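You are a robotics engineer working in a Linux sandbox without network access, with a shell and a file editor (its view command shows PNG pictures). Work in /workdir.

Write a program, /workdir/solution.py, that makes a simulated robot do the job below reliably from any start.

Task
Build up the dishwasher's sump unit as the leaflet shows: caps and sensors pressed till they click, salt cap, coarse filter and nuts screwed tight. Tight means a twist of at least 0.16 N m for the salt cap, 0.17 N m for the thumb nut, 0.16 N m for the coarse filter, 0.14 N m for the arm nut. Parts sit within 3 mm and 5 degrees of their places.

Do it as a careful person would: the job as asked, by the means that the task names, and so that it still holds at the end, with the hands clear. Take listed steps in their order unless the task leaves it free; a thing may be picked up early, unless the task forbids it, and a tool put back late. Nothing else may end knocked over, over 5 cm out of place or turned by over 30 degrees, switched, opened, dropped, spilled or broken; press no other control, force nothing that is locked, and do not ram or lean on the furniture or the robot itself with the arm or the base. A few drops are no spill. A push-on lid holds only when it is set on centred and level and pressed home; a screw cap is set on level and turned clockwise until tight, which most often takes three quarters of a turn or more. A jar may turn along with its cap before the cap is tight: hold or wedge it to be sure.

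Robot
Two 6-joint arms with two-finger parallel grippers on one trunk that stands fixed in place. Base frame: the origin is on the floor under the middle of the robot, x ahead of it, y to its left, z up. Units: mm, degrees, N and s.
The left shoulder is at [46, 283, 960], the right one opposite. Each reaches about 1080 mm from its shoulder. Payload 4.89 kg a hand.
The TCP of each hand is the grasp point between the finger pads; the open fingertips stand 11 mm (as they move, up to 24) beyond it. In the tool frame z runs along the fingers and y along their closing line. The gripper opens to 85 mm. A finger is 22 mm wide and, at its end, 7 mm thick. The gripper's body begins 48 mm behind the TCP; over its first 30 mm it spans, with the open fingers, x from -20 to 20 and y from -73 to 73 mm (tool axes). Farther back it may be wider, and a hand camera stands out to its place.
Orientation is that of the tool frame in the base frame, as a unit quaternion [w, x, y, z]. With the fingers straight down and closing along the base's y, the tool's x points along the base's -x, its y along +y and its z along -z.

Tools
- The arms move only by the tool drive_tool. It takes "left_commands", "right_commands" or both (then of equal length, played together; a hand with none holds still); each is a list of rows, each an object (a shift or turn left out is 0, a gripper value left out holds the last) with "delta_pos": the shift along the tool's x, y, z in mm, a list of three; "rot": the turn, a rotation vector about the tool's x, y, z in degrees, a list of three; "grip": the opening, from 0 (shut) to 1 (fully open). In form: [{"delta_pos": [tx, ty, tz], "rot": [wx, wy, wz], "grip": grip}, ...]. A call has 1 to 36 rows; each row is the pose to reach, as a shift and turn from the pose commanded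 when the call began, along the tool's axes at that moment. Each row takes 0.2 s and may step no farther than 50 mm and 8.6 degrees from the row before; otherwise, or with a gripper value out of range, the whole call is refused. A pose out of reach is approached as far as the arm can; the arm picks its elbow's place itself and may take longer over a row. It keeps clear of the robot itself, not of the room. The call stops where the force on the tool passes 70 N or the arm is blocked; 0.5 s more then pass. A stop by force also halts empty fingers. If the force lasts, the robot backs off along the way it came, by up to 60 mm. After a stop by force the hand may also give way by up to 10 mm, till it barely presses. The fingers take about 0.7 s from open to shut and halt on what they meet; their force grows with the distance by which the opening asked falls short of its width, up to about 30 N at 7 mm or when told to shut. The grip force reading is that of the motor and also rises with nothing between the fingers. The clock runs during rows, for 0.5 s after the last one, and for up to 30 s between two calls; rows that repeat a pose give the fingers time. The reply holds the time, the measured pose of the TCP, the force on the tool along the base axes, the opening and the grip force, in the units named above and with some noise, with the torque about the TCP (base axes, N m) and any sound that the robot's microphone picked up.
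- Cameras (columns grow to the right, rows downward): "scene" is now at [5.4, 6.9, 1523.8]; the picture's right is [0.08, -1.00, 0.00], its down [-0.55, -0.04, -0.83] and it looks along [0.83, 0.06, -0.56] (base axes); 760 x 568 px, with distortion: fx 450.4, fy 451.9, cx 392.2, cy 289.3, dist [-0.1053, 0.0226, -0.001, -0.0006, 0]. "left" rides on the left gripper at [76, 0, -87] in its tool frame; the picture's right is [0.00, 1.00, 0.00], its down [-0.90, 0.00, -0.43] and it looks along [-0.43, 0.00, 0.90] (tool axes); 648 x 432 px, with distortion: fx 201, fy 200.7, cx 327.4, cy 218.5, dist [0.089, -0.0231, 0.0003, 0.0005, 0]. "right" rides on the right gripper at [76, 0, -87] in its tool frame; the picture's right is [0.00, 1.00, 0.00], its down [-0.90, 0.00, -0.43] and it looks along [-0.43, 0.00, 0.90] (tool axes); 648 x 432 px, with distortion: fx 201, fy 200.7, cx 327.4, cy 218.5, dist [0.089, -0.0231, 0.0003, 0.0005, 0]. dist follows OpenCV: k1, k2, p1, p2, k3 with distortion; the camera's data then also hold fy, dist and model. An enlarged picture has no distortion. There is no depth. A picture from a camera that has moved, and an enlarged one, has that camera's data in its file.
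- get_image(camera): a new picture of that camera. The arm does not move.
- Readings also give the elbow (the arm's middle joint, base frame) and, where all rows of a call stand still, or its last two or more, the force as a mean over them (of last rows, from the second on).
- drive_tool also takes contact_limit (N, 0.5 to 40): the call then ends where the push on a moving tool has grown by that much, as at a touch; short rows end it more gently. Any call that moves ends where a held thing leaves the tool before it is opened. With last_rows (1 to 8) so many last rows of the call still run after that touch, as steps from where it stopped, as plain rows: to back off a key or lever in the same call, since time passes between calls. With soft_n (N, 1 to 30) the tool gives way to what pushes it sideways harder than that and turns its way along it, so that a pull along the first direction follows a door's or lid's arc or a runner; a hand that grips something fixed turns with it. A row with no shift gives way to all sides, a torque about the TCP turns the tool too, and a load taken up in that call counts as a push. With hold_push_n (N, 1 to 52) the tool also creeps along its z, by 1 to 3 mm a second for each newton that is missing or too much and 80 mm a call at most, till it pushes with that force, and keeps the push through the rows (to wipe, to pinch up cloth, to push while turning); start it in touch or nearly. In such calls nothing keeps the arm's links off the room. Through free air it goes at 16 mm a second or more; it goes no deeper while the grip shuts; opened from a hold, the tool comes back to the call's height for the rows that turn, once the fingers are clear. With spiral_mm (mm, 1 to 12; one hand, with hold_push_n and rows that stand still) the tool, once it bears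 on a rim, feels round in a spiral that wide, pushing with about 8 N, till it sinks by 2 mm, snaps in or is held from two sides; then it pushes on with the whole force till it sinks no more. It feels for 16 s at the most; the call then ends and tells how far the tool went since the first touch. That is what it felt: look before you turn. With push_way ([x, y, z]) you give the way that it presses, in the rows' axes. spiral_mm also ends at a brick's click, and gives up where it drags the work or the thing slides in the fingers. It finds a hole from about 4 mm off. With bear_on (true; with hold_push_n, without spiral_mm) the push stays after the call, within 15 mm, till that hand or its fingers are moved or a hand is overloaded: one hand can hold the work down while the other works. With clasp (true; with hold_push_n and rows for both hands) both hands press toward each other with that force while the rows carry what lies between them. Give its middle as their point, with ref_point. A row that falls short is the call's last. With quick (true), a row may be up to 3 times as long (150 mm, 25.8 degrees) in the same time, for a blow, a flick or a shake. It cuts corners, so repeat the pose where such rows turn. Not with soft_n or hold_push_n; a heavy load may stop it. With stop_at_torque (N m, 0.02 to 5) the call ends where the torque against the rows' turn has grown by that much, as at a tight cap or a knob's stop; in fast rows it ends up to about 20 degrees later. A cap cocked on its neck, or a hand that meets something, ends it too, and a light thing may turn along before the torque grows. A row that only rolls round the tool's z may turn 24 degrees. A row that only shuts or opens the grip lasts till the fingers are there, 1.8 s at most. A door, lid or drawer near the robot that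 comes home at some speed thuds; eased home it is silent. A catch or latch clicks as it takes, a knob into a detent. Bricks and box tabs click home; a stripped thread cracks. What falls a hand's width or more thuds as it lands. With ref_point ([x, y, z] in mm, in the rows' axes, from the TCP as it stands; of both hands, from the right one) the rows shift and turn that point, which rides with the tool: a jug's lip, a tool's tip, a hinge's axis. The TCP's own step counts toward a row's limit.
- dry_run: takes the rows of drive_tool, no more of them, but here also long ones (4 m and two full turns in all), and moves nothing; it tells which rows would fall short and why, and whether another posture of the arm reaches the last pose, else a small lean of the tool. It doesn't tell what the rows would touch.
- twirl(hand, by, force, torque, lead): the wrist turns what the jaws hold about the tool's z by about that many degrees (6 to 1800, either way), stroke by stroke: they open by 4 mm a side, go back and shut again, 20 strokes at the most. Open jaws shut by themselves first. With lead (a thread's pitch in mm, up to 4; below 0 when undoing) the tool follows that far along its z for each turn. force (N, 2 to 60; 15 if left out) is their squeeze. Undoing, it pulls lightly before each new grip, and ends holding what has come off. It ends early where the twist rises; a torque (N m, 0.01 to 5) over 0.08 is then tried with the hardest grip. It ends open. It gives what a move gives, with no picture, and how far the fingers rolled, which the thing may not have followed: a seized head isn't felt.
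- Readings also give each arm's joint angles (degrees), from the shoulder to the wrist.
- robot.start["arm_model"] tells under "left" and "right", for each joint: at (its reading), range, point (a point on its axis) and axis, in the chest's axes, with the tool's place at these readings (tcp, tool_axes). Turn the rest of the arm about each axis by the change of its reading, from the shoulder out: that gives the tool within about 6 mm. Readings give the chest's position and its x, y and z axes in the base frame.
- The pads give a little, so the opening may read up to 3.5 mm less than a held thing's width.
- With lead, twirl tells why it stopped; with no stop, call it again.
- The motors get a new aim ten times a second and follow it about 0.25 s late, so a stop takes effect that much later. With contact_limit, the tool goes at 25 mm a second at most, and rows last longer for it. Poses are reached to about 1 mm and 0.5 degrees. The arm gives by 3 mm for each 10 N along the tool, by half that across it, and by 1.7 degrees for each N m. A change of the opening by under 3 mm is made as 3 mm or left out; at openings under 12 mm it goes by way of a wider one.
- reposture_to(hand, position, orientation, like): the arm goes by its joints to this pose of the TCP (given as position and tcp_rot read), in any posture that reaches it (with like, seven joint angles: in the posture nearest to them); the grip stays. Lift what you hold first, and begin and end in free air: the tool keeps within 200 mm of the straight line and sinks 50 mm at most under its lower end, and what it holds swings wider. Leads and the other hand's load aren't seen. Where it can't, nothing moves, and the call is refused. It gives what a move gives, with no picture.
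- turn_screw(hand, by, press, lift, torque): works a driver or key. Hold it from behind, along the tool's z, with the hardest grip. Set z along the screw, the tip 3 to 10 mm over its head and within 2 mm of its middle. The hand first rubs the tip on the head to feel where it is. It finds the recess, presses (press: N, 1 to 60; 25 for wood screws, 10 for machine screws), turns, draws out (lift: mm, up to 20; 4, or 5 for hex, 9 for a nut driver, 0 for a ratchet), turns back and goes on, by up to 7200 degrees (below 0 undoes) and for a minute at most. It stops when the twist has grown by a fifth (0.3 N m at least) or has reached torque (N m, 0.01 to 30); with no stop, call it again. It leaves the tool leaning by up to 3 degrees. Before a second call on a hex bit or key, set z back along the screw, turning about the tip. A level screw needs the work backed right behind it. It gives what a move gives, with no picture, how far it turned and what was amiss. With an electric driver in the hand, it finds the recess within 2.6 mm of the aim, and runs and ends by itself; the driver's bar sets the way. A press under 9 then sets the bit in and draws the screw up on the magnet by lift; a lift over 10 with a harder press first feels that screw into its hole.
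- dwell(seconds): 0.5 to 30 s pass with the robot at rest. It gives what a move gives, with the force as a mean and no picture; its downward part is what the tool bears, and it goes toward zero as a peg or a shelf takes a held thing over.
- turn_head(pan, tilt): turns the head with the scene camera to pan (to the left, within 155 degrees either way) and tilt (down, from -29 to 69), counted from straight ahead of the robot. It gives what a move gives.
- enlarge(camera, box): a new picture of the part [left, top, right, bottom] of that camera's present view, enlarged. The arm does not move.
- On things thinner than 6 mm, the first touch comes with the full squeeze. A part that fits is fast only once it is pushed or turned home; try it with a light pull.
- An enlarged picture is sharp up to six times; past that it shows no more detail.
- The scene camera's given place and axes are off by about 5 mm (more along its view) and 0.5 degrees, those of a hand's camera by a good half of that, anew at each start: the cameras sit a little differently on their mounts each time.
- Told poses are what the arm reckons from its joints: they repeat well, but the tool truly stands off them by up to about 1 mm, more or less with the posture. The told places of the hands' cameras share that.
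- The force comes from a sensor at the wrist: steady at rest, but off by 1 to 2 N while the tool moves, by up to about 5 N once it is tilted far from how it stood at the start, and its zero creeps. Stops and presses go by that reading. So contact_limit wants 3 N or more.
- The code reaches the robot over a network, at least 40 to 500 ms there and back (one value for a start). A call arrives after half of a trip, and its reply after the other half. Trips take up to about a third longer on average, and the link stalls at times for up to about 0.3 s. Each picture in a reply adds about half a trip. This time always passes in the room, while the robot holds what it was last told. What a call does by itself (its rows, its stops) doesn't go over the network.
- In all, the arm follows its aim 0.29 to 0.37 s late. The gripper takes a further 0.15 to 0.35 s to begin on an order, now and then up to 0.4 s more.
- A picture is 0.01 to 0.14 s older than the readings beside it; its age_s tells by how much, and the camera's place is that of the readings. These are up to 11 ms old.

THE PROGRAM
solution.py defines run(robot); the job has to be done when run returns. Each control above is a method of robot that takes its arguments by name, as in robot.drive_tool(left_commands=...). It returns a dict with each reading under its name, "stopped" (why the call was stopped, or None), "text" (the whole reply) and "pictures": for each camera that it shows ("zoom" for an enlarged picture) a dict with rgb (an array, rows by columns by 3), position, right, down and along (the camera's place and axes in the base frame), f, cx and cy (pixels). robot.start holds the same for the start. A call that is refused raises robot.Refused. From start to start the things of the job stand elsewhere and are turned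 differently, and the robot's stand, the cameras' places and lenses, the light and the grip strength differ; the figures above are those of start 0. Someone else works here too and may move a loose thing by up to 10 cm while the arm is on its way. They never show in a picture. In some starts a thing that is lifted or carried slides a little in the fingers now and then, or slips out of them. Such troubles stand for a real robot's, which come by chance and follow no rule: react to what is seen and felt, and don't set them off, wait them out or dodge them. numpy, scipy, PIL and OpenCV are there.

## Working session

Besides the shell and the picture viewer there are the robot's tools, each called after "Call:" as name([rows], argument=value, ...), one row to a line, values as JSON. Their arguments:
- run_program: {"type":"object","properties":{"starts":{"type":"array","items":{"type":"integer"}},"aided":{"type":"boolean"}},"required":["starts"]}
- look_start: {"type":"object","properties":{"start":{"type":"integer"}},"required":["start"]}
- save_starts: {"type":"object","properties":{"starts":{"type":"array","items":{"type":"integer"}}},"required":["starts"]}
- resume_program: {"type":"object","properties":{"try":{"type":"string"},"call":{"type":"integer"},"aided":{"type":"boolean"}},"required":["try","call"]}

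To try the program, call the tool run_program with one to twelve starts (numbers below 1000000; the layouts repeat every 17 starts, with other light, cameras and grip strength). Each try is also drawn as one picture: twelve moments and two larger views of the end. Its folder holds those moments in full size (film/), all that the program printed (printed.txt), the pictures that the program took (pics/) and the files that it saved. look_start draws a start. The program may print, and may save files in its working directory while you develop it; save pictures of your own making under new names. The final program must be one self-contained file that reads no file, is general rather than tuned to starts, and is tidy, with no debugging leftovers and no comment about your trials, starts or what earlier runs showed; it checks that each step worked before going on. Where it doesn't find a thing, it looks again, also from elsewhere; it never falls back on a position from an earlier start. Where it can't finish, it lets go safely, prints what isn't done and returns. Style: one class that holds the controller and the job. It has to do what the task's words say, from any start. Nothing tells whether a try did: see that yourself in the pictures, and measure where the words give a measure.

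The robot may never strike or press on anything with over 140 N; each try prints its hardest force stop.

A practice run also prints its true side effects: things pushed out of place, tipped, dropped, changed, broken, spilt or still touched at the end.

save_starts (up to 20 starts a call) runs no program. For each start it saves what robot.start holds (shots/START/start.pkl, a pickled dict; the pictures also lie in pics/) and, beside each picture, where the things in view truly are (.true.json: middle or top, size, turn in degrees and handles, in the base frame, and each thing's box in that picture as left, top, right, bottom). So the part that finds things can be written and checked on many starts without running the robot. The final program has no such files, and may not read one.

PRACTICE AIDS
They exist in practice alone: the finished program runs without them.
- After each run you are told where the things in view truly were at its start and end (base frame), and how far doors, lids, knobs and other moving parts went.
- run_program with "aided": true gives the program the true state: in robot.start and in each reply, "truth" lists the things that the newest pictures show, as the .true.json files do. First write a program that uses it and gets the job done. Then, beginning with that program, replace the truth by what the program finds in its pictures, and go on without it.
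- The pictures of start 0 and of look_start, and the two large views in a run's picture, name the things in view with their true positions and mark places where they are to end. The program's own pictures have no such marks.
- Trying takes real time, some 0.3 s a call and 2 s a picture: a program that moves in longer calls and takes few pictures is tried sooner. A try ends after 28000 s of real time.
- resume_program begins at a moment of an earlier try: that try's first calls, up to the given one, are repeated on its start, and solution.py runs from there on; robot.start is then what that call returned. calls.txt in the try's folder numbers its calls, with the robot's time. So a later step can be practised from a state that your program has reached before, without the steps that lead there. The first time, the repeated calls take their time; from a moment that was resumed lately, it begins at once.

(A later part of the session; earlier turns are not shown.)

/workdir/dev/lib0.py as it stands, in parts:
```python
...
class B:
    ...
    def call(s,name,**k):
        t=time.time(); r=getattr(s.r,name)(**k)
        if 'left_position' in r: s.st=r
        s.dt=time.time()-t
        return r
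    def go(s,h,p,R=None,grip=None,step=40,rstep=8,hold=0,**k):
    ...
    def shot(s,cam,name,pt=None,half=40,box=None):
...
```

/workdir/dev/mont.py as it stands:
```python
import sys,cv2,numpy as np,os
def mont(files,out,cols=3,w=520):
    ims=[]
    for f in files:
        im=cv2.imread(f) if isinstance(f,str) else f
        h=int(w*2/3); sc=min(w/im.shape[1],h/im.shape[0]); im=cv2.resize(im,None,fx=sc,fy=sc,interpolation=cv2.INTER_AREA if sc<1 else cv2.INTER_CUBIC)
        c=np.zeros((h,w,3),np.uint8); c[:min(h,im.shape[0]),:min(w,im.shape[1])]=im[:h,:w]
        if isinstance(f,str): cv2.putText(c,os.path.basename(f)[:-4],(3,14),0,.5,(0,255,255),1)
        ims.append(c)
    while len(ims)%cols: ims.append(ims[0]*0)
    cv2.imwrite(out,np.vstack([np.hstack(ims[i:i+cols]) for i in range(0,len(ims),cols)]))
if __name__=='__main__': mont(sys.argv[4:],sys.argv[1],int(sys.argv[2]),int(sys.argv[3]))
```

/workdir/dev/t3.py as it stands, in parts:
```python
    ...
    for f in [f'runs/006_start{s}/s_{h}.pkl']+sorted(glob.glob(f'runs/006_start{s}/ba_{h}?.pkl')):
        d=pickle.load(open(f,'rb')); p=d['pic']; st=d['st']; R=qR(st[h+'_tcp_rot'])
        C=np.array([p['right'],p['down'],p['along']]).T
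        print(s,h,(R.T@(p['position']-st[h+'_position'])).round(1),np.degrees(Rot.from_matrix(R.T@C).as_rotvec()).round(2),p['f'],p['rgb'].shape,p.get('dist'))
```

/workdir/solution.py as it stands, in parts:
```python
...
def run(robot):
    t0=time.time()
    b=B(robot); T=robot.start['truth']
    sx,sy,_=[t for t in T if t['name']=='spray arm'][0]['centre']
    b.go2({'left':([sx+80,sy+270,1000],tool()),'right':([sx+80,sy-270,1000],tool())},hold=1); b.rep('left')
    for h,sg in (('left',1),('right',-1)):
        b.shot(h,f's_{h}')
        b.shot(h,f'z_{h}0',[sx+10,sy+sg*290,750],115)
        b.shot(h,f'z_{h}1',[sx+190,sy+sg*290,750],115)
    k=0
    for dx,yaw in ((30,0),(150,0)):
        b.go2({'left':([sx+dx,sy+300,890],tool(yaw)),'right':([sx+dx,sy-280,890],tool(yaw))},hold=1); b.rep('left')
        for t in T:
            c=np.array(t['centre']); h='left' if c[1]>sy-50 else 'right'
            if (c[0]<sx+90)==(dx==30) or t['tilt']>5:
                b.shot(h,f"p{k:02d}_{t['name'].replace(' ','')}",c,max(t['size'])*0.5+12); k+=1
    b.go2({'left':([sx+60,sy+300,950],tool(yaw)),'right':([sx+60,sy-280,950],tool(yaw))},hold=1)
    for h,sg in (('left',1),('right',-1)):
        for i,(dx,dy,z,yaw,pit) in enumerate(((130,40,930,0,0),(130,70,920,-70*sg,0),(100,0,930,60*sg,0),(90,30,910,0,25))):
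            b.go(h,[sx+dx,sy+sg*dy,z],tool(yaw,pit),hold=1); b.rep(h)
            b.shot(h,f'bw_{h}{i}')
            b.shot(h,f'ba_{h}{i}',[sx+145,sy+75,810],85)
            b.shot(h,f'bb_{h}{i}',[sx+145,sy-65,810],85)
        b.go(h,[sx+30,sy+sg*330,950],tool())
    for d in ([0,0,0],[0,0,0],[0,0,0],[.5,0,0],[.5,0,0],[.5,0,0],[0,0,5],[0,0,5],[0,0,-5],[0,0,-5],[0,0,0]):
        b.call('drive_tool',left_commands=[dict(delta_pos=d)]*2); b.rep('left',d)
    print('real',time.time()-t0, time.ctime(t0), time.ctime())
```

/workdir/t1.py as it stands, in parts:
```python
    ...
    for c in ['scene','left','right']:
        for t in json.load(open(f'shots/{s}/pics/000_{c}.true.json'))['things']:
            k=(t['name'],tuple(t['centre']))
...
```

```bash
cd /workdir; cat > dev/vis0.py <<'E'
import numpy as np, cv2, pickle
from types import SimpleNamespace as NS
from scipy.spatial.transform import Rotation as Rot
def qR(q): return Rot.from_quat([q[1],q[2],q[3],q[0]]).as_matrix()
def frame(p=(0,0,0),R=None):
    T=np.eye(4); T[:3,3]=p
    if R is not None: T[:3,:3]=R
    return T
def nudge(T,d,c=None):
    c=T[:3,3] if c is None else c
    R=Rot.from_rotvec(d[3:6]).as_matrix(); return frame(R@(T[:3,3]-c)+c+d[:3],R@T[:3,:3])
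def app(T,P): return P@T[:3,:3].T+T[:3,3]
inv=np.linalg.inv
s_,c_=np.sin(np.radians(25.5)),np.cos(np.radians(25.5))
MOUNT=frame([76,0,-87],np.array([[0,1,0],[-c_,0,-s_],[-s_,0,c_]]).T)
def load(f,hand=None):
    d=pickle.load(open(f,'rb')); p=d['pic']; st=d['st']
    if hand is None: hand=min(('left','right'),key=lambda h:np.linalg.norm(p['position']-st[h+'_position']))
    R=Rot.from_matrix(np.array([p['right'],p['down'],p['along']]).T).as_matrix()
    return NS(name=f,hand=hand,rgb=p['rgb'],img=cv2.GaussianBlur(p['rgb'].astype(np.float32),(0,0),.8),told=frame(p['position'],R),cam=frame(p['position'],R),f=p['f'],cx=p['cx'],cy=p['cy'],
      tool=frame(st[hand+'_position'],qR(st[hand+'_tcp_rot'])),width=st[hand+'_width'],truth=d['truth'])
def proj(v,P):
    Q=(P-v.cam[:3,3])@v.cam[:3,:3]; return Q[...,:2]/Q[...,2:]*v.f+[v.cx,v.cy],Q[...,2]
def tip(w): return np.sqrt(57.5**2-(w/2-5.7)**2)-33
def hit_boxes(B,P,D):
    with np.errstate(all='ignore'):
        a=(B[None,:,0::2]-P[:,None])/D[:,None]; b=(B[None,:,1::2]-P[:,None])/D[:,None]
    return (np.minimum(np.maximum(a,b).min(2),1)>np.maximum(np.minimum(a,b).max(2),0)).any(1)
def hit_tubes(U,P,D,e=.12):
    r,z0,z1,bore,x,y=U.T; px,py,pz=P[:,:1]-x,P[:,1:2]-y,P[:,2:]; dx,dy,dz=D[:,:1],D[:,1:2],D[:,2:]+1e-9
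    a=dx*dx+dy*dy+1e-9; m=-(px*dx+py*dy)/a; q=(px*px+py*py)/a-m*m
    ta,tb=(z0+e-pz)/dz,(z1-e-pz)/dz
    ho=np.sqrt(np.maximum((r-e)**2/a-q,0)); hi=np.sqrt(np.maximum((bore+e)**2/a-q,0))*(bore>0)
    lo=np.maximum(np.maximum(np.minimum(ta,tb),m-ho),0); up=np.minimum(np.maximum(ta,tb),m+ho)
    return ((up>lo)&((lo<m-hi)|(up>m+hi))).any(1)
def fingers(w):
    t=tip(w); a=w/2; B=[]
    for s in (1,-1):
        for x,y0,y1,z0,z1 in ((12.5,a-1,a+9,t-38,t+1.5),(15,a+6,a+22,t-50,t-8),(21,a-2,75,-80,t-36)):
            B.append([-x,x,*sorted((s*y0,s*y1)),z0,z1])
    return np.array(B+[[-21,21,-45,45,-80,-46]])
def edges(M,T,v,gap=1.5):
    eye=app(inv(T),v.cam[:3,3]); P,G,I=[],[],[]
    def rim(r,z,x,y,tag):
        n=int(np.clip(2*np.pi*r/gap,16,72)); a=np.arange(n)*2*np.pi/n; c,s=np.cos(a),np.sin(a)
        P.append(np.c_[x+r*c,y+r*s,np.full(n,z)]); G.append(np.c_[-s,c,0*c]); I.append(np.tile(tag,(n,1)))
    def line(p,q,tag):
        L=np.linalg.norm(q-p); n=int(min(L/gap,40))
        if n: P.append(p+np.outer((np.arange(n)+.5)/n,q-p)); G.append(np.tile((q-p)/L,(n,1))); I.append(np.tile(tag,(n,1)))
    for i,(r,z0,z1,b,x,y) in enumerate(M.tubes):
        rim(r,z1,x,y,(i,0,2))
        if z1>z0:
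            rim(r,z0,x,y,(i,0,1))
            if b: rim(b,z1,x,y,(i,3,2))
            if b and eye[2]<z0: rim(b,z0,x,y,(i,3,1))
            d=np.hypot(eye[0]-x,eye[1]-y)
            if d>r and z1-z0>2:
                for s in (1,-1):
                    a=np.arctan2(eye[1]-y,eye[0]-x)+s*np.arccos(r/d); px,py=x+r*np.cos(a),y+r*np.sin(a)
                    line(np.array([px,py,z0]),np.array([px,py,z1]),(i,0,-1))
    for i,b in enumerate(M.boxes):
        for k in range(3):
            for u in (0,1):
                for w in (0,1):
                    p=np.zeros(3); p[(k+1)%3]=b[2*((k+1)%3)+u]; p[(k+2)%3]=b[2*((k+2)%3)+w]; q=p.copy(); p[k],q[k]=b[2*k:2*k+2]
                    line(p,q,(100+i,2*((k+1)%3)+u,2*((k+2)%3)+w))
    P,G,I=np.vstack(P),np.vstack(G),np.vstack(I)
    ok=~hit_tubes(M.tubes,P,eye-P)
    if len(M.boxes): ok&=~hit_boxes(M.boxes+[.1,-.1]*3,P,eye-P)
    L=P[ok]; P,G,I=app(T,L),G[ok]@T[:3,:3].T,I[ok]
    Q=app(MOUNT@inv(v.cam),P); uv,z=proj(v,P); h,w=v.img.shape[:2]
    ok=~hit_boxes(fingers(v.width),Q,MOUNT[:3,3]-Q)&(uv[:,0]>4)&(uv[:,0]<w-5)&(uv[:,1]>4)&(uv[:,1]<h-5)&(z>10)
    return P[ok],G[ok],I[ok],L[ok]
def measure(v,P,G,reach):
    uv,z=proj(v,P); t=proj(v,P+.01*G)[0]-uv; t/=np.linalg.norm(t,axis=1,keepdims=True)+1e-12; n=t[:,::-1]*[1,-1]; s=v.f/z
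    K=12; step=np.maximum(reach*s/K,.4); k=np.arange(-K-1,K+2)
    pr=0
    for j in (-1,0,1):
        X=(uv[:,None]+n[:,None]*(step[:,None]*k)[...,None]+(t*j*np.maximum(step,1.5)[:,None])[:,None]).astype(np.float32)
        pr=pr+cv2.remap(v.img,X[...,0],X[...,1],cv2.INTER_LINEAR,borderMode=cv2.BORDER_REPLICATE)/3
    g=np.linalg.norm(pr[:,2:]-pr[:,:-2],axis=2)/np.minimum(2*step,3)[:,None]/(np.sqrt(pr.mean((1,2)))[:,None]+3)
    peak=(g[:,1:-1]>=g[:,2:])&(g[:,1:-1]>g[:,:-2]); kk=k[2:-2]; gi=g[:,1:-1]
    sc=peak*np.sqrt(gi)*np.exp(-.5*(kk/(.6*K))**2); b=sc.argmax(1); i=np.arange(len(P))
    a0,a1,a2=g[i,b],g[i,b+1],g[i,b+2]; off=(kk[b]+.5*(a0-a2)/np.minimum(a0-2*a1+a2,-1e-6).clip(max=-1e-6)*(sc[i,b]>0))*step/s
    w=(sc[i,b]>0)*a1**2/(a1**2+.2**2)
    R=v.cam[:3,:3]; xy=(uv-[v.cx,v.cy])/v.f; J=np.c_[n,-(n*xy).sum(1)]@R.T
    return off,w,J
def draw(v,items):
    im=cv2.resize(v.rgb[:,:,::-1],None,fx=2,fy=2,interpolation=cv2.INTER_CUBIC)
    for M,T in items:
        for u in proj(v,edges(M,T,v)[0])[0]: cv2.circle(im,tuple(((u+.25)*2*16).astype(int)),24,(255,0,255),-1,cv2.LINE_AA,4)
    return im
def model(tubes,boxes=()): return NS(tubes=np.array([list(t)+[0]*(6-len(t)) for t in tubes],float),boxes=np.array(boxes,float).reshape(-1,6))
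E
cat > dev/ba.py <<'E'
import sys,glob
from vis0 import *
from mont import mont
np.set_printoptions(suppress=True,linewidth=170,precision=2)
BASE=model([(7.3,0,0,0,2,112),(4.3,0,0,0,65,112),(5,0,0,0,0,40),(5,0,0,0,24,26),(5,0,0,0,24,55),(26,0,0,0,-33,-63),
 (19,0,5,16,-62,110),(3,0,21,0,-62,110),(3,0,30,0,-35,40),(3,0,30,0,65,40),(3,0,11,0,15,40),(18,0,9,14,67,-35),(14,0,3,11,67,-108)],[(-100,100,-140,140,-4,0)])
ST={0:(725,0),9:(675,150),11:(675,50),12:(725,100)}
mode=sys.argv[1]
groups=[]
for s,(sx,sy) in ST.items():
    for h in ('left','right'):
        groups.append(NS(s=s,h=h,T=frame([sx+150,sy,808]),C=np.eye(4),V=[load(f,h) for f in sorted(glob.glob(f'runs/006_start{s}/b[ab]_{h}?.pkl'))]))
nt=len(BASE.tubes); NM=nt*6+6
for it,reach in enumerate([6,6,5,4,3,3,2,2,1.5,1.5,1,1,1,1]):
    N=NM+12*len(groups); H=np.zeros((N,N)); b=np.zeros(N)
    for gi,g in enumerate(groups):
        res=[]
        for v in g.V:
            v.cam=(v.told if mode=='cam' else v.tool@MOUNT)@g.C
            P,G,I,L=edges(BASE,g.T,v)
            if not len(P): continue
            off,w,J=measure(v,P,G,reach); w=w/(1+(off/(reach*.25))**2)
            A=np.zeros((len(P),N)); o=NM+12*gi; Jl=J@g.T[:3,:3]
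            A[:,o:o+3]=J; A[:,o+3:o+6]=np.cross(P-g.T[:3,3],J)
            Rc=v.cam[:3,:3]; A[:,o+6:o+9]=-J@Rc; A[:,o+9:o+12]=-np.cross(P-v.cam[:3,3],J)@Rc
            for j,(i,a,c) in enumerate(I):
                if i>=100: A[j,nt*6+a]=Jl[j,a//2]; A[j,nt*6+c]=Jl[j,c//2]; continue
                d=L[j,:2]-BASE.tubes[i,4:]; A[j,i*6+a]=Jl[j,:2]@d/np.linalg.norm(d); A[j,i*6+4:i*6+6]=Jl[j,:2]
                if c==2 and BASE.tubes[i,2]>0: A[j,i*6+2]=Jl[j,2]
            H+=A.T@(A*w[:,None]); b+=A.T@(off*w); res.append(np.median(abs(off)))
        g.res=np.array(res)
    reg=np.r_[np.full(NM,3. if it>2 else 1e5),np.tile([.01]*3+[1e3]*3+[.5]*3+[2e4]*3,len(groups))]
    reg[nt*6:nt*6+6]=[1e7,1e7,1e7,1e7,10,1e7] if it<6 else [1,1,1,1,1,1e7]
    if it>=6:
        for k in (0,2):
            e=np.zeros(N); e[nt*6+k:nt*6+k+2]=1; H+=1e6*np.outer(e,e)
    x=np.linalg.solve(H+np.diag(reg),b)
    BASE.tubes+=x[:nt*6].reshape(-1,6); BASE.boxes+=x[nt*6:NM]
    for gi,g in enumerate(groups):
        d=x[NM+12*gi:][:12]; g.T=nudge(g.T,d[:6]); g.C=g.C@frame(d[6:9],Rot.from_rotvec(d[9:]).as_matrix())
for g in groups:
    print(g.s,g.h,(g.T[:3,3]-[*ST[g.s],748]),np.degrees(Rot.from_matrix(g.T[:3,:3]).as_rotvec()),'C',MOUNT[:3,:3]@g.C[:3,3],np.degrees(Rot.from_matrix(g.C[:3,:3]).as_rotvec()),g.res)
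print(BASE.tubes,BASE.boxes)
pickle.dump({(g.s,g.h):(g.C,g.T) for g in groups},open(f'dev/cal_{mode}.pkl','wb'))
mont([draw(v,[(BASE,groups[4].T)]) for v in groups[4].V[2:8:1][::1][:4]],'pics/a.png',2,800)
E
python3 dev/ba.py tool | head -8; python3 dev/ba.py cam
```

```text
0 left [153.05  -0.25  60.14] [0.08 0.07 0.11] C [ 0.01 -1.11  3.73] [ 0.11  0.19 -0.3 ] [0.26 0.09 0.09 0.16 0.24 0.09 0.1  0.14]
0 right [151.73   0.19  64.18] [ 0.25 -0.27  1.72] C [-3.08 -8.54 -5.66] [ 1.15  1.28 -0.72] [0.54 0.33 0.43 0.38 0.44 0.37 0.55 0.34]
9 left [152.89   0.48  59.38] [ 0.08  0.01 -0.09] C [-0.4   0.24  0.53] [0.04 0.05 0.1 ] [0.1  0.09 0.07 0.09 0.11 0.1  0.1  0.1 ]
9 right [153.68  -0.56  59.25] [ 0.09 -0.02 -0.23] C [-0.17 -1.64  3.06] [ 0.15 -0.02  0.32] [0.11 0.07 0.2  0.07 0.15 0.09 0.18 0.08]
11 left [153.2    0.35  61.05] [ 0.05 -0.04  0.16] C [-0.49  1.37  0.64] [ 0.1   0.02 -0.14] [0.09 0.09 0.08 0.08 0.12 0.08 0.1  0.11]
11 right [153.31  -1.09  60.56] [0.02 0.15 0.06] C [-2.18  0.46  1.44] [ 0.14  0.28 -0.11] [0.12 0.09 0.08 0.08 0.12 0.1  0.08 0.12]
12 left [153.16   0.1   60.23] [ 0.02 -0.11  0.39] C [ 1.83 -1.54 -1.08] [-0.2   0.55 -0.47] [0.17 0.09 0.1  0.1  0.35 0.1  0.12 0.11]
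12 right [151.52   1.58  62.73] [0.15 0.61 0.68] C [-1.17 -1.65 -5.44] [ 0.84  0.54 -0.47] [0.14 0.11 0.28 0.13 0.15 0.23 0.18 0.14]
0 left [153.2   -1.9   60.17] [-0.07 -0.02 -0.14] C [ 0.02 -0.24  3.67] [ 0.01 -0.06 -0.16] [0.12 0.11 0.1  0.1  0.16 0.09 0.1  0.11]
0 right [152.25   0.63  60.77] [ 0.57 -0.17  0.8 ] C [-1.   -2.2  -3.22] [ 0.85 -0.07 -0.15] [0.56 0.26 0.39 0.59 0.65 0.29 0.48 0.5 ]
9 left [153.25   1.45  59.43] [0.12 0.1  0.04] C [-1.05  0.3  -0.13] [ 0.12 -0.01 -0.01] [0.08 0.09 0.07 0.08 0.08 0.1  0.1  0.1 ]
9 right [153.09  -0.85  59.22] [0.14 0.09 0.19] C [-0.94 -1.86  1.39] [ 0.22  0.23 -0.03] [0.1  0.07 0.08 0.07 0.09 0.09 0.06 0.11]
11 left [152.29   0.61  59.92] [ 0.17  0.06 -0.08] C [-0.79  1.69  1.3 ] [ 0.15 -0.04  0.09] [0.08 0.1  0.09 0.09 0.09 0.1  0.1  0.1 ]
11 right [154.99  -1.23  58.27] [ 0.23  0.2  -0.06] C [-2.42  0.48  1.84] [0.14 0.33 0.08] [0.08 0.09 0.11 0.08 0.1  0.12 0.1  0.13]
12 left [152.78   0.54  60.07] [-0.05  0.08  0.19] C [ 1.04 -0.71 -1.34] [-0.03  0.39 -0.25] [0.12 0.11 0.09 0.09 0.17 0.1  0.1  0.1 ]
12 right [153.71  -2.33  58.62] [-0.01 -0.05  0.15] C [ 0.54 -1.5  -1.85] [ 0.18 -0.05 -0.11] [0.08 0.1  0.1  0.1  0.1  0.14 0.13 0.13]
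[[   7.14    0.      0.      0.     -0.4   111.87]
 [   4.11    0.      0.      0.     61.51  111.88]
 [   5.36    0.      0.      0.     -2.35   42.23]
 [   5.35    0.      0.      0.     21.3    27.98]
 [   5.35    0.      0.      0.     21.87   55.71]
 [  25.3     0.      0.      0.    -34.39  -61.87]
 [  17.56    0.      5.82   14.5   -64.3   109.91]
 [   3.05    0.     20.94    0.    -64.31  109.91]
 [   2.82    0.     28.86    0.    -36.34   42.07]
 [   2.82    0.     28.94    0.     63.62   41.98]
 [   2.93    0.      9.83    0.     13.65   42.04]
 [  18.96    0.     10.83   14.95   63.57  -34.98]
 [  12.71    0.      2.53   10.3    62.93 -107.72]] [[ -99.47   99.47 -139.89  139.89   -3.96    0.  ]]
```

```bash
cd /workdir; python3 - <<'E'
s=open('dev/ba.py').read()
a=s.index('BASE=model'); b=s.index('ST=')
s=s[:a]+'''BASE=model([(7.15,0,0,0,0,112),(4.1,0,0,0,62,112),(5.4,0,0,0,-2,42),(5.4,0,0,0,22,28.1),(5.4,0,0,0,22,55.9),(25.3,0,0,0,-34,-62),
 (17.5,0,6,14.5,-64,110),(3,0,21,0,-64,110),(2.9,0,29,0,-36,42),(2.9,0,29,0,64,42),(3,0,10,0,14,42),(19,0,11,15,64,-35),(13,0,2.5,10.3,64,-108)],[(-100,100,-140,140,-4,0)])
'''+s[b:]
s=s.replace("sx+150","sx+153").replace("(v.told if mode=='cam' else v.tool@MOUNT)@g.C","(v.told if mode=='cam' else frame(v.tool[:3,3],(v.told@inv(MOUNT))[:3,:3])@MOUNT)@g.C")
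s=s.replace("if it>2 else","if it>6 else").replace("[6,6,5,4,3,3,2,2,1.5,1.5,1,1,1,1]","[6,6,6,5,4,3,3,2,2,1.5,1.5,1,1,1,1]")
open('dev/ba.py','w').write(s)
E
python3 dev/ba.py cam | head -8; python3 dev/ba.py hyb
```

```text
0 left [153.32  -1.88  60.15] [-0.08 -0.02 -0.14] C [ 0.06 -0.26  3.62] [ 0.01 -0.05 -0.16] [0.12 0.11 0.1  0.1  0.16 0.08 0.09 0.11]
0 right [154.21   0.7   59.39] [-0.04 -0.02  0.01] C [-0.47 -3.91  2.06] [ 0.17 -0.16  0.03] [0.09 0.08 0.11 0.07 0.08 0.09 0.11 0.09]
9 left [153.37   1.46  59.41] [0.11 0.1  0.04] C [-1.02  0.29 -0.17] [ 0.12 -0.   -0.01] [0.08 0.08 0.07 0.08 0.07 0.09 0.09 0.09]
9 right [153.23  -0.82  59.22] [0.14 0.09 0.18] C [-0.91 -1.9   1.36] [ 0.21  0.23 -0.02] [0.09 0.06 0.08 0.07 0.09 0.09 0.06 0.1 ]
11 left [152.4    0.61  59.9 ] [ 0.16  0.06 -0.08] C [-0.75  1.7   1.26] [ 0.14 -0.04  0.09] [0.08 0.09 0.08 0.08 0.09 0.09 0.1  0.09]
11 right [155.1   -1.21  58.25] [ 0.23  0.2  -0.06] C [-2.4   0.42  1.8 ] [0.15 0.34 0.08] [0.08 0.09 0.11 0.08 0.1  0.11 0.1  0.14]
12 left [152.9    0.56  60.06] [-0.05  0.08  0.2 ] C [ 1.09 -0.71 -1.37] [-0.03  0.39 -0.25] [0.13 0.11 0.09 0.09 0.18 0.1  0.11 0.11]
12 right [153.85  -2.29  58.61] [-0.02 -0.05  0.13] C [ 0.56 -1.49 -1.89] [ 0.18 -0.05 -0.09] [0.09 0.09 0.11 0.1  0.11 0.15 0.14 0.14]
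0 left [153.37  -0.45  60.33] [-0.01 -0.02 -0.03] C [ 0.13 -0.78  3.77] [ 0.01  0.09 -0.19] [0.34 0.1  0.09 0.16 0.32 0.08 0.09 0.13]
0 right [153.44  -0.5   61.87] [ 0.01 -0.01 -0.16] C [-0.5  -3.59  1.45] [ 0.19 -0.21  0.2 ] [0.14 0.08 0.12 0.1  0.15 0.1  0.11 0.12]
9 left [153.31   0.66  59.38] [0.1  0.07 0.21] C [-0.6  -0.12  0.39] [ 0.1   0.11 -0.14] [0.09 0.09 0.08 0.1  0.08 0.09 0.09 0.1 ]
9 right [154.02  -0.19  60.22] [ 0.19 -0.08 -0.28] C [-0.23 -1.51  2.33] [ 0.06 -0.01  0.36] [0.07 0.06 0.1  0.07 0.12 0.09 0.07 0.09]
11 left [153.43   0.36  60.72] [0.08 0.02 0.17] C [-0.57  1.29  0.94] [ 0.13  0.04 -0.15] [0.1  0.07 0.07 0.09 0.14 0.08 0.1  0.1 ]
11 right [153.75  -0.8   60.14] [ 0.21  0.15 -0.07] C [-2.16  0.5   2.08] [0.09 0.33 0.07] [0.07 0.07 0.08 0.07 0.08 0.11 0.08 0.1 ]
12 left [153.47  -0.26  60.23] [-0.11  0.02  0.33] C [ 1.29 -1.19 -1.19] [-0.07  0.45 -0.39] [0.14 0.09 0.09 0.1  0.31 0.09 0.09 0.12]
12 right [152.78   0.28  61.57] [0.09 0.23 0.37] C [-0.16 -1.9  -3.56] [ 0.47  0.29 -0.2 ] [0.13 0.09 0.18 0.13 0.13 0.18 0.13 0.15]
[[   7.15    0.      0.      0.     -0.46  111.73]
 [   4.12    0.      0.      0.     61.37  111.72]
 [   5.36    0.      0.      0.     -2.4    42.14]
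 [   5.36    0.      0.      0.     21.21   27.92]
 [   5.36    0.      0.      0.     21.77   55.62]
 [  25.28    0.      0.      0.    -34.39  -61.84]
 [  17.53    0.      5.83   14.49  -64.28  109.76]
 [   3.04    0.     20.87    0.    -64.26  109.83]
 [   2.83    0.     28.79    0.    -36.31   41.99]
 [   2.82    0.     28.84    0.     63.47   41.92]
 [   2.94    0.      9.81    0.     13.59   41.97]
 [  18.92    0.     10.81   14.92   63.4   -34.97]
 [  12.73    0.      2.55   10.3    62.72 -107.58]] [[ -99.23   99.23 -139.71  139.71   -3.1     0.  ]]
```

View /workdir/pics/a.png

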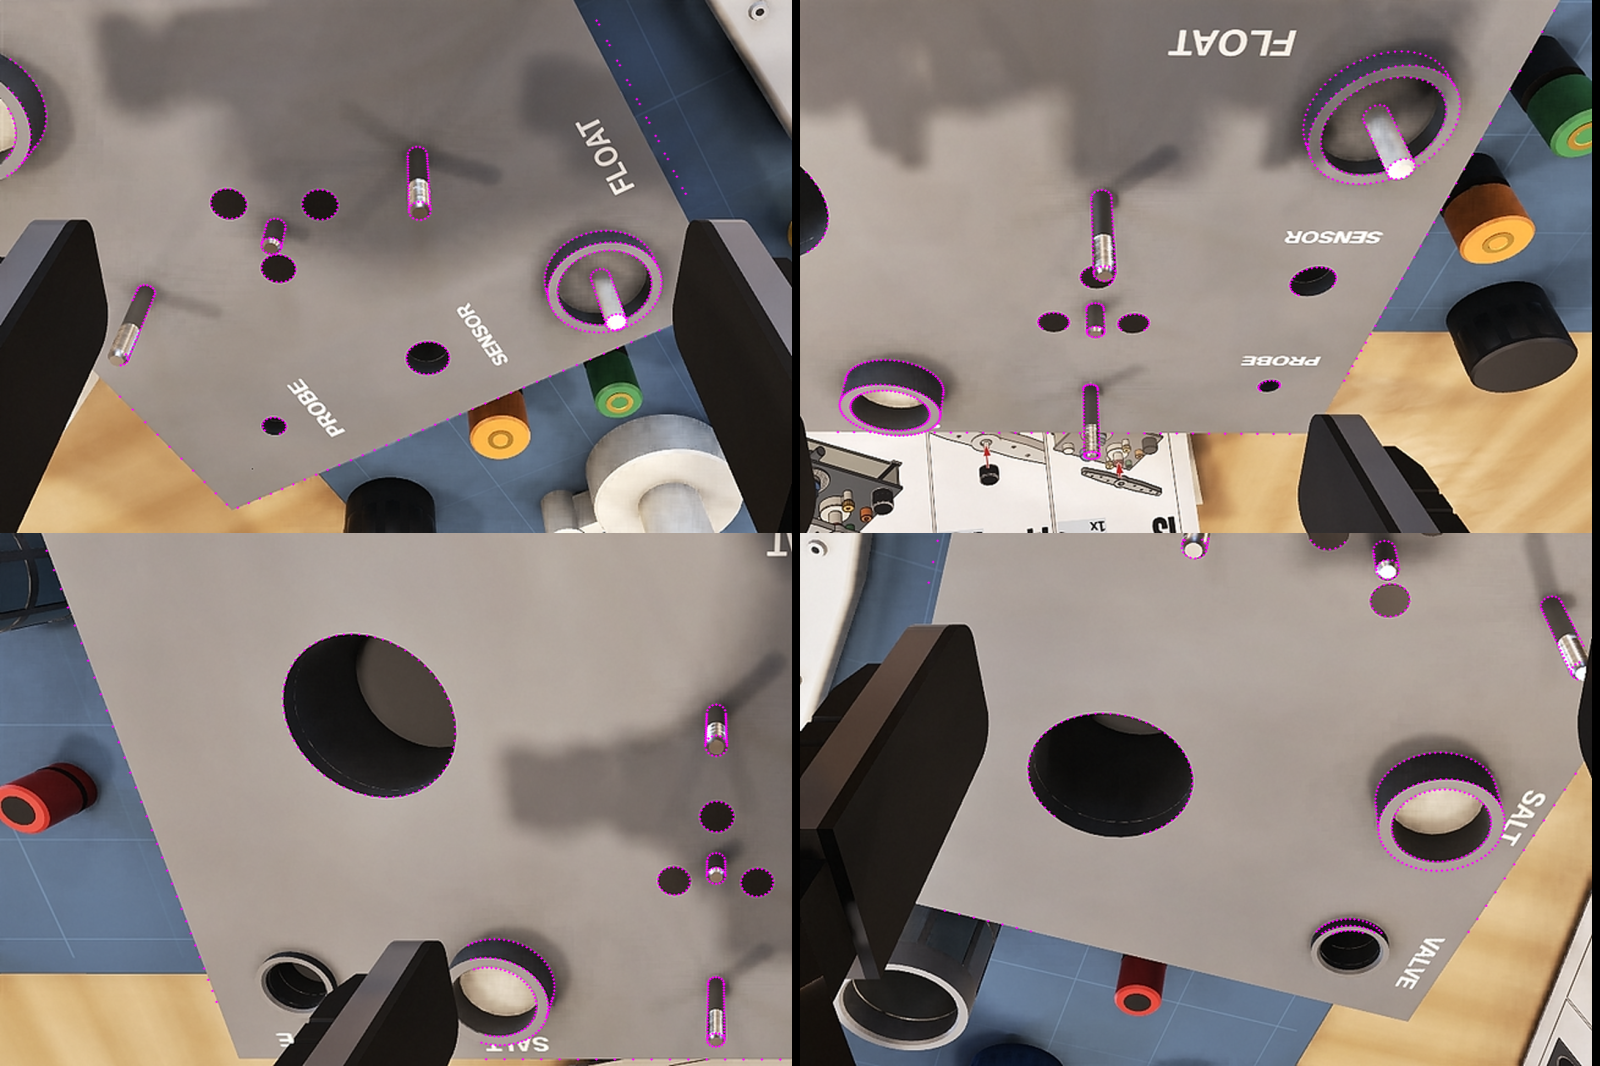

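```bash
cd /workdir; cat > dev/fing.py <<'E'
import sys,glob
import vis0
from vis0 import *
from mont import mont
np.set_printoptions(suppress=True,linewidth=170,precision=2)
vis0.fingers=lambda w: np.array([[500.,501,500,501,500,501]])
for mode in ('cam','hyb'):
  cal=pickle.load(open(f'dev/cal_{mode}.pkl','rb')); ims=[]
  for (s,h),(C,_) in cal.items():
    V=[load(f,h) for f in sorted(glob.glob(f'runs/006_start{s}/b[ab]_{h}?.pkl')+glob.glob(f'runs/006_start{s}/z_{h}1.pkl'))]
    M=model([(1,0,0,0,0,500)],[(-11,11,42.6,49.9,-26,11),(-11,11,-49.9,-42.6,-26,11)]); T=np.eye(4)
    for v in V: v.cam=MOUNT@C
    for reach in (3,2,2,1.5,1,1,.7):
        H=np.eye(3)*.1; b=np.zeros(3); res=[]
        for v in V:
            P,G,I,L=edges(M,T,v)
            if not len(P): continue
            off,w,J=measure(v,P,G,reach); w=w/(1+(off/(reach*.25))**2); H+=J.T@(J*w[:,None]); b+=J.T@(off*w); res+=list(abs(off))
        T[:3,3]+=np.linalg.solve(H,b)
    print(mode,s,h,T[:3,3],np.median(res).round(2))
    ims.append(draw(V[2],[(M,T)]))
mont(ims[4:6],'pics/a.png',2,800)
E
python3 dev/fing.py
```

```text
cam 0 left [-0.23  0.15 -0.14] 0.09
cam 0 right [-0.51 -0.08 -0.46] 0.08
cam 9 left [-0.46  0.08 -0.54] 0.09
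cam 9 right [ 0.19 -0.02 -0.19] 0.2
cam 11 left [-0.26  0.02 -0.08] 0.11
cam 11 right [-0.56  0.02 -0.23] 0.09
cam 12 left [-0.39  0.13 -0.22] 0.11
cam 12 right [ 0.54 -0.71  0.28] 0.2
hyb 0 left [-0.16 -0.04  0.  ] 0.1
hyb 0 right [-0.3   0.05 -1.03] 0.18
hyb 9 left [-0.17 -0.01 -0.02] 0.14
hyb 9 right [-0.43 -0.29  0.63] 0.2
hyb 11 left [-0.15 -0.04 -0.45] 0.11
hyb 11 right [-0.45  0.07 -0.04] 0.11
hyb 12 left [-0.31 -0.14 -0.14] 0.13
hyb 12 right [ 1.1  -0.23 -0.99] 0.29
```

View /workdir/pics/a.png

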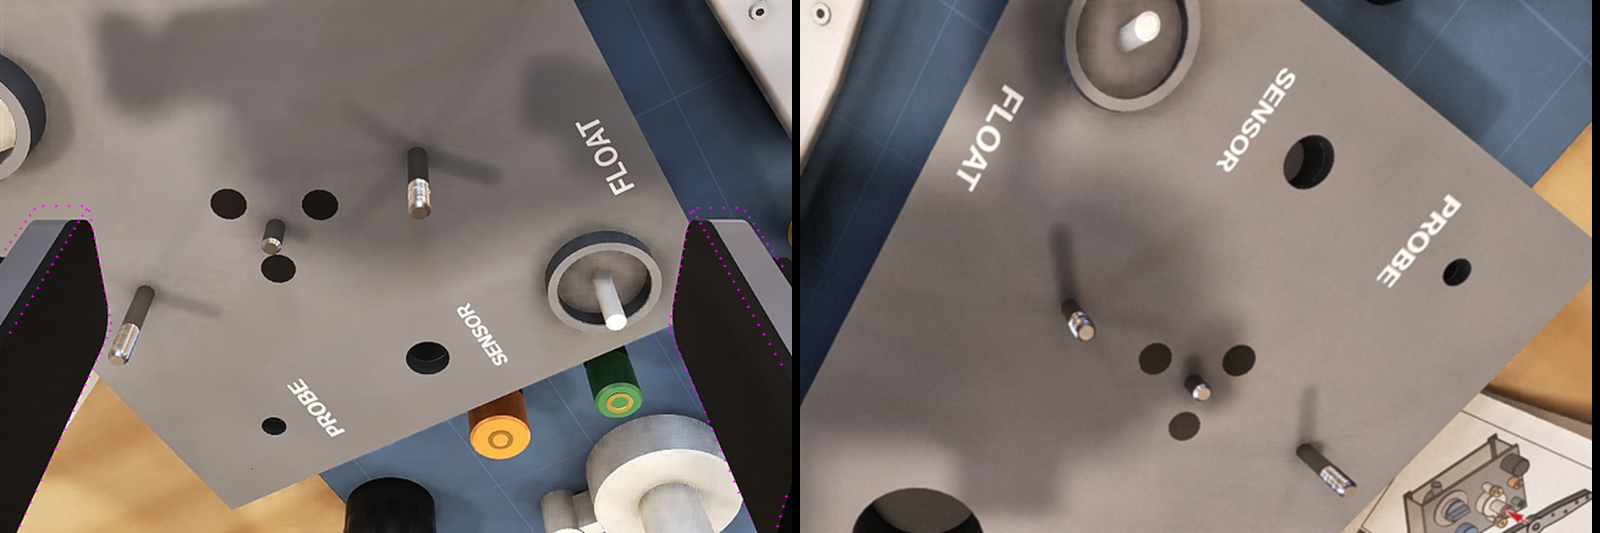

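```bash
cd /workdir; cat > dev/pm.py <<'E'
import sys,glob
from vis0 import *
from mont import mont
np.set_printoptions(suppress=True,linewidth=170,precision=1)
MS={'float':model([(14,0,19,4.5)]),
'check valve':model([(10,0,24),(9,24,25),(6,25,25)]),
'float dome':model([(21.5,0,32),(20.5,32,33)]),
'valve cap':model([(17.3,0,18),(16.3,18,19)]),
'soil sensor':model([(10,0,18),(12,18,34),(11,34,35),(5,35,35)]),
'heat probe':model([(8,0,22),(9,22,39),(8,39,40),(5,40,40)]),
'salt cap':model([(24,0,19),(22.5,19,20)]),
'diverter disc':model([(26,0,3),(8,3,15,3.3)]),
'diverter cover':model([(33,0,20),(12,20,50),(7.5,50,68),(4,68,82),(9,0,20,3.5,0,50),(9,0,20,3.5,0,-50)]),
'thumb nut':model([(7.5,0,4),(12,4,15,3.3)]),
'fine filter':model([(24.7,0,53),(25,53,59,21)]),
'steel screen':model([(50,0,1.5),(29,1.5,13,25.5)]),
'coarse filter':model([(19,0,40),(29,40,44)],[(-24,24,-7,7,44,60)]),
'bearing ring':model([(15,0,8,8.5)]),
'spray arm':model([(22,0,16,8)]),
}
try: MS.update(eval(open('dev/ms.txt').read()))
except FileNotFoundError: pass
cal=pickle.load(open('dev/cal_cam.pkl','rb')); ST={0:(725,0),9:(675,150),11:(675,50),12:(725,100)}
ALL={}
for s in ST:
    ALL[s]=[load(f) for f in sorted(glob.glob(f'runs/006_start{s}/[pz]*.pkl')+glob.glob(f'runs/006_start{s}/b[ab]*.pkl'))]
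    for v in ALL[s]: v.cam=v.told@cal[s,v.hand][0]
import json
ims=[]
for name in sys.argv[1:]:
    M=MS[name]; groups=[]
    for s in ST:
        TT={tuple(t['centre']):t for c in ('scene','left','right') for t in json.load(open(f'shots/{s}/pics/000_{c}.true.json'))['things'] if t['name']==name}
        for t in TT.values():
            if t['tilt']>0: continue
            h='left' if t['centre'][1]>ST[s][1]-50 else 'right'
            o=cal[s,h][1][:3,3]-[ST[s][0]+153,ST[s][1],808]
            T=frame(np.array([*t['centre'][:2],748])+o,Rot.from_euler('z',t['yaw'],degrees=True).as_matrix())
            V=[]
            for v in ALL[s]:
                if v.hand!=h or ('/b' in v.name and name not in('soil sensor','heat probe','spray arm','diverter cover')): continue
                u,z=proj(v,np.array(t['centre']))
                if 60<u[0]<590 and 60<u[1]<370: V.append(v)
            if V: groups.append(NS(s=s,T=T,V=V))
    nt=len(M.tubes); NM=nt*6+6
    for it,reach in enumerate([4,4,4,3,3,2,2,1.5,1.5,1,1,1,1]):
        N=NM+6*len(groups); H=np.zeros((N,N)); b=np.zeros(N)
        for gi,g in enumerate(groups):
            res=[]
            for v in g.V:
                P,G,I,L=edges(M,g.T,v)
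                if not len(P): continue
                off,w,J=measure(v,P,G,reach); w=w/(1+(off/(reach*.3))**2)
                A=np.zeros((len(P),N)); o=NM+6*gi; Jl=J@g.T[:3,:3]
                A[:,o:o+3]=J; A[:,o+3:o+6]=np.cross(P-g.T[:3,3],J)
                for j,(i,a,c) in enumerate(I):
                    if i>=100:
                        if i==100: A[j,nt*6+a]=Jl[j,a//2]; A[j,nt*6+c]=Jl[j,c//2]
                        continue
                    d=L[j,:2]-M.tubes[i,4:]; A[j,i*6+a]=Jl[j,:2]@d/np.linalg.norm(d)
                    if M.tubes[i,5]: A[j,i*6+5]=Jl[j,1]
                    if c>0 and M.tubes[i,c]>0: A[j,i*6+(c if M.tubes[i,2]>M.tubes[i,1] else 2)]=Jl[j,2]
                H+=A.T@(A*w[:,None]); b+=A.T@(off*w); res.append(np.median(abs(off)))
            g.res=np.array(res)
        reg=np.r_[np.full(NM,5. if it>1 else 1e5),np.tile([.01,.01,1e3,1e8,1e8,1e3],len(groups))]
        x=np.linalg.solve(H+np.diag(reg),b); flat=M.tubes[:,1]==M.tubes[:,2]
        M.tubes+=x[:nt*6].reshape(-1,6); M.tubes[flat,1]=M.tubes[flat,2]
        if len(M.boxes): M.boxes[0]+=x[nt*6:NM]
        for gi,g in enumerate(groups): g.T=nudge(g.T,x[NM+6*gi:][:6])
    print(name,[tuple(float(a) for a in t.round(1)) for t in M.tubes],M.boxes,np.median(np.concatenate([g.res for g in groups])).round(2))
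    g=groups[-1]; v=max(g.V,key=lambda v:v.f/proj(v,g.T[:3,3])[1]); im=draw(v,[(M,g.T)])
    u=proj(v,edges(M,g.T,v)[0])[0]*2; c=(u.min(0)+u.max(0))/2; r=int(max((u.max(0)-u.min(0))/[1.5,1])*.55)
    ims.append(cv2.getRectSubPix(im,(3*r,2*r),tuple(c)))
mont(ims,'pics/a.png',4 if len(ims)>6 else min(3,len(ims)),400 if len(ims)>6 else 530)
E
python3 dev/pm.py float 'check valve' 'float dome' 'valve cap' 'soil sensor' 'heat probe' 'salt cap' 'diverter disc' 'diverter cover' 'thumb nut' 'fine filter' 'steel screen' 'coarse filter' 'bearing ring' 'spray arm'
```

```text
float [(13.9, 0.0, 18.7, 3.3, 0.0, 0.0)] [] 0.18
check valve [(10.0, 0.0, 22.9, 0.0, 0.0, 0.0), (10.0, 22.9, 22.9, 0.0, 0.0, 0.0), (5.9, 24.2, 24.2, 0.0, 0.0, 0.0)] [] 0.15
float dome [(21.2, 0.0, 32.4, 0.0, 0.0, 0.0), (20.3, 33.7, 33.6, 0.0, 0.0, 0.0)] [] 0.27
valve cap [(17.5, 0.0, 17.5, 0.0, 0.0, 0.0), (17.7, 17.8, 17.5, 0.0, 0.0, 0.0)] [] 0.21
soil sensor [(11.9, 0.0, 16.9, 0.0, 0.0, 0.0), (12.0, 16.9, 33.8, 0.0, 0.0, 0.0), (12.0, 33.9, 33.9, 0.0, 0.0, 0.0), (5.0, 35.2, 35.2, 0.0, 0.0, 0.0)] [] 0.17
heat probe [(9.0, 0.0, 22.1, 0.0, 0.0, 0.0), (8.7, 21.4, 38.5, 0.0, 0.0, 0.0), (8.0, 38.3, 40.1, 0.0, 0.0, 0.0), (5.0, 40.5, 40.5, 0.0, 0.0, 0.0)] [] 0.16
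salt cap [(22.7, 0.0, 21.8, 0.0, 0.0, 0.0), (22.7, 21.8, 21.8, 0.0, 0.0, 0.0)] [] 0.13
diverter disc [(26.0, 0.0, 3.6, 0.0, 0.0, 0.0), (8.0, 2.9, 14.5, 3.3, 0.0, 0.0)] [] 0.1
diverter cover [(33.1, 0.0, 18.1, 0.0, 0.0, 0.0), (14.0, 19.4, 46.7, 0.0, 0.0, 0.0), (8.0, 47.4, 68.9, 0.0, 0.0, 0.0), (2.9, 67.9, 81.5, 0.0, 0.0, 0.0), (9.1, 0.0, 19.8, 3.4, 0.0, 49.8), (9.1, 0.0, 19.4, 3.5, 0.0, -50.1)] [] 0.12
thumb nut [(7.5, 0.0, 4.0, 0.0, 0.0, 0.0), (12.0, 4.2, 15.1, 3.4, 0.0, 0.0)] [] 0.12
fine filter [(24.7, 0.0, 53.0, 0.0, 0.0, 0.0), (25.0, 49.9, 58.4, 21.0, 0.0, 0.0)] [] 0.24
steel screen [(49.8, 0.0, 2.6, 0.0, 0.0, 0.0), (29.0, 11.7, 12.3, 25.6, 0.0, 0.0)] [] 0.14
coarse filter [(17.6, 0.0, 40.0, 0.0, 0.0, 0.0), (28.9, 43.5, 43.5, 0.0, 0.0, 0.0)] [[-23.3  23.4  -4.9   5.3  42.8  57.9]] 0.15
bearing ring [(15.1, 0.0, 7.4, 8.3, 0.0, 0.0)] [] 0.17
spray arm [(21.8, 0.0, 16.9, 8.2, 0.0, 0.0)] [] 0.19
```

View /workdir/pics/a.png

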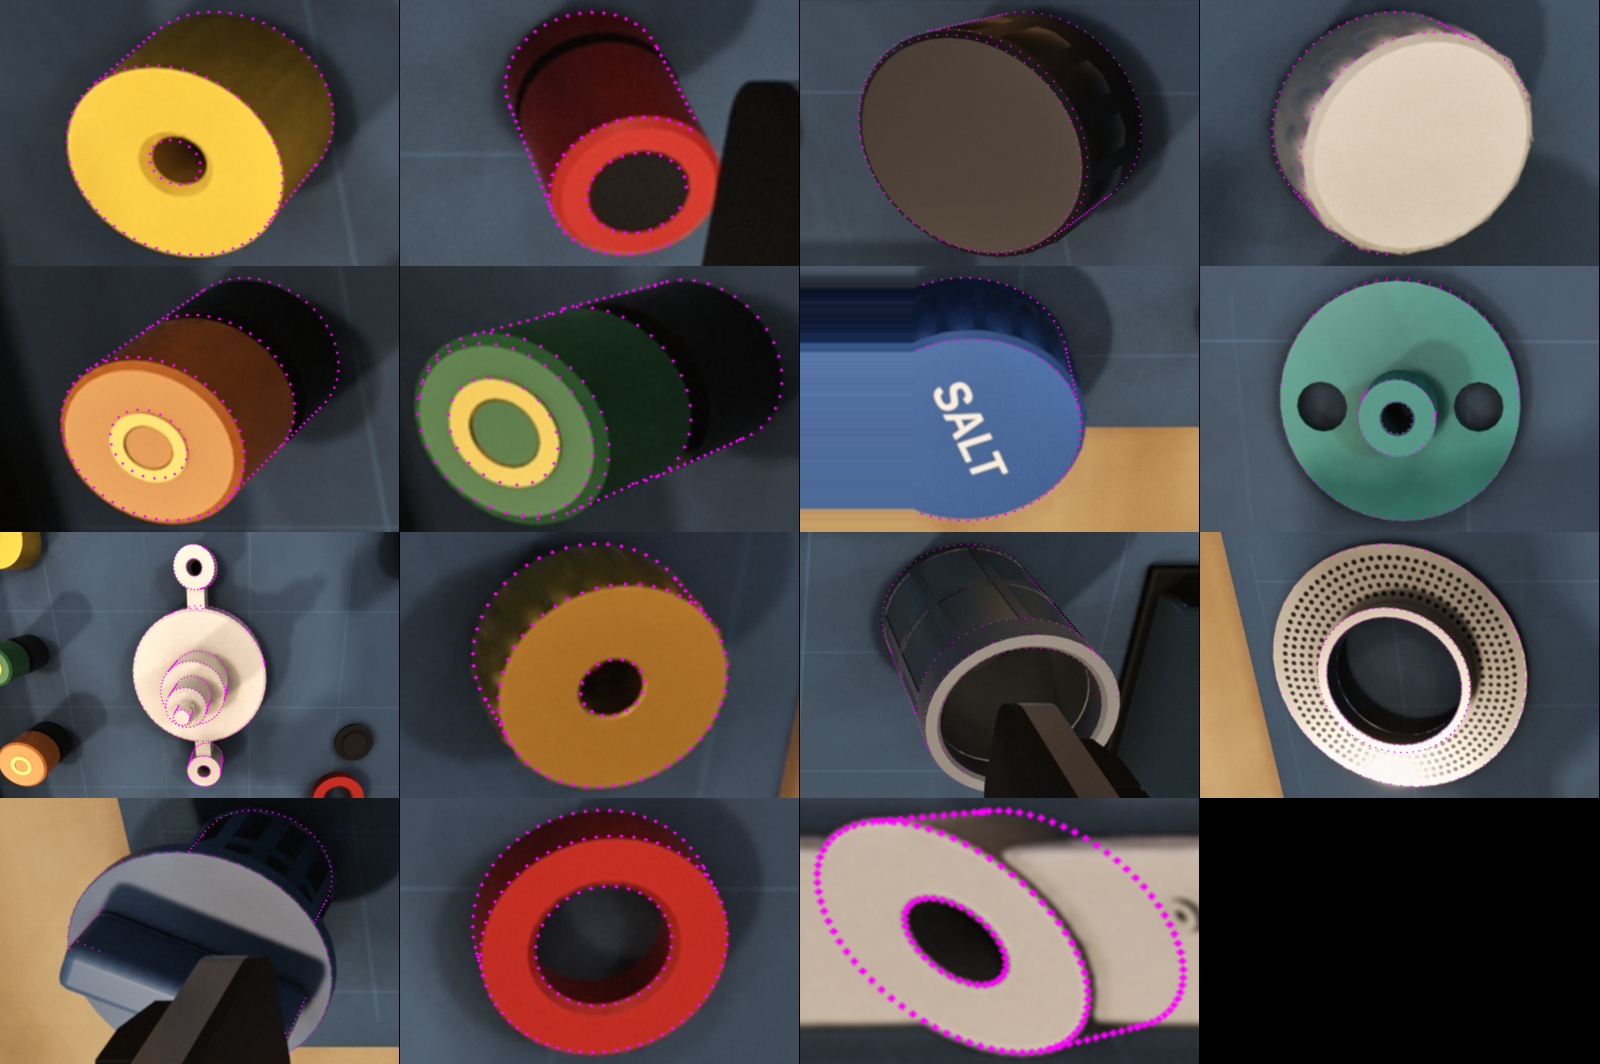

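```bash
cd /workdir
cat dev/lib0.py > solution.py; cat >> solution.py <<'E'
def run(robot):
    b=B(robot)
    p=np.array([480,140,1380.]); a=np.degrees(np.arctan2(140,480))
    b.go('left',p,tool(a),hold=1)
    r=b.call('turn_head',pan=a,tilt=8)
    k=0
    for yaw,w in ((0,85),(0,50),(0,24),(0,0),(90,24),(-90,85)):
        b.go('left',p,tool(a+yaw),grip=w,hold=4)
        b.shot('scene',f'g{k}',box=[240,170,520,420]); k+=1
    b.shot('scene','gw')
E
```

```text
(no output)
```

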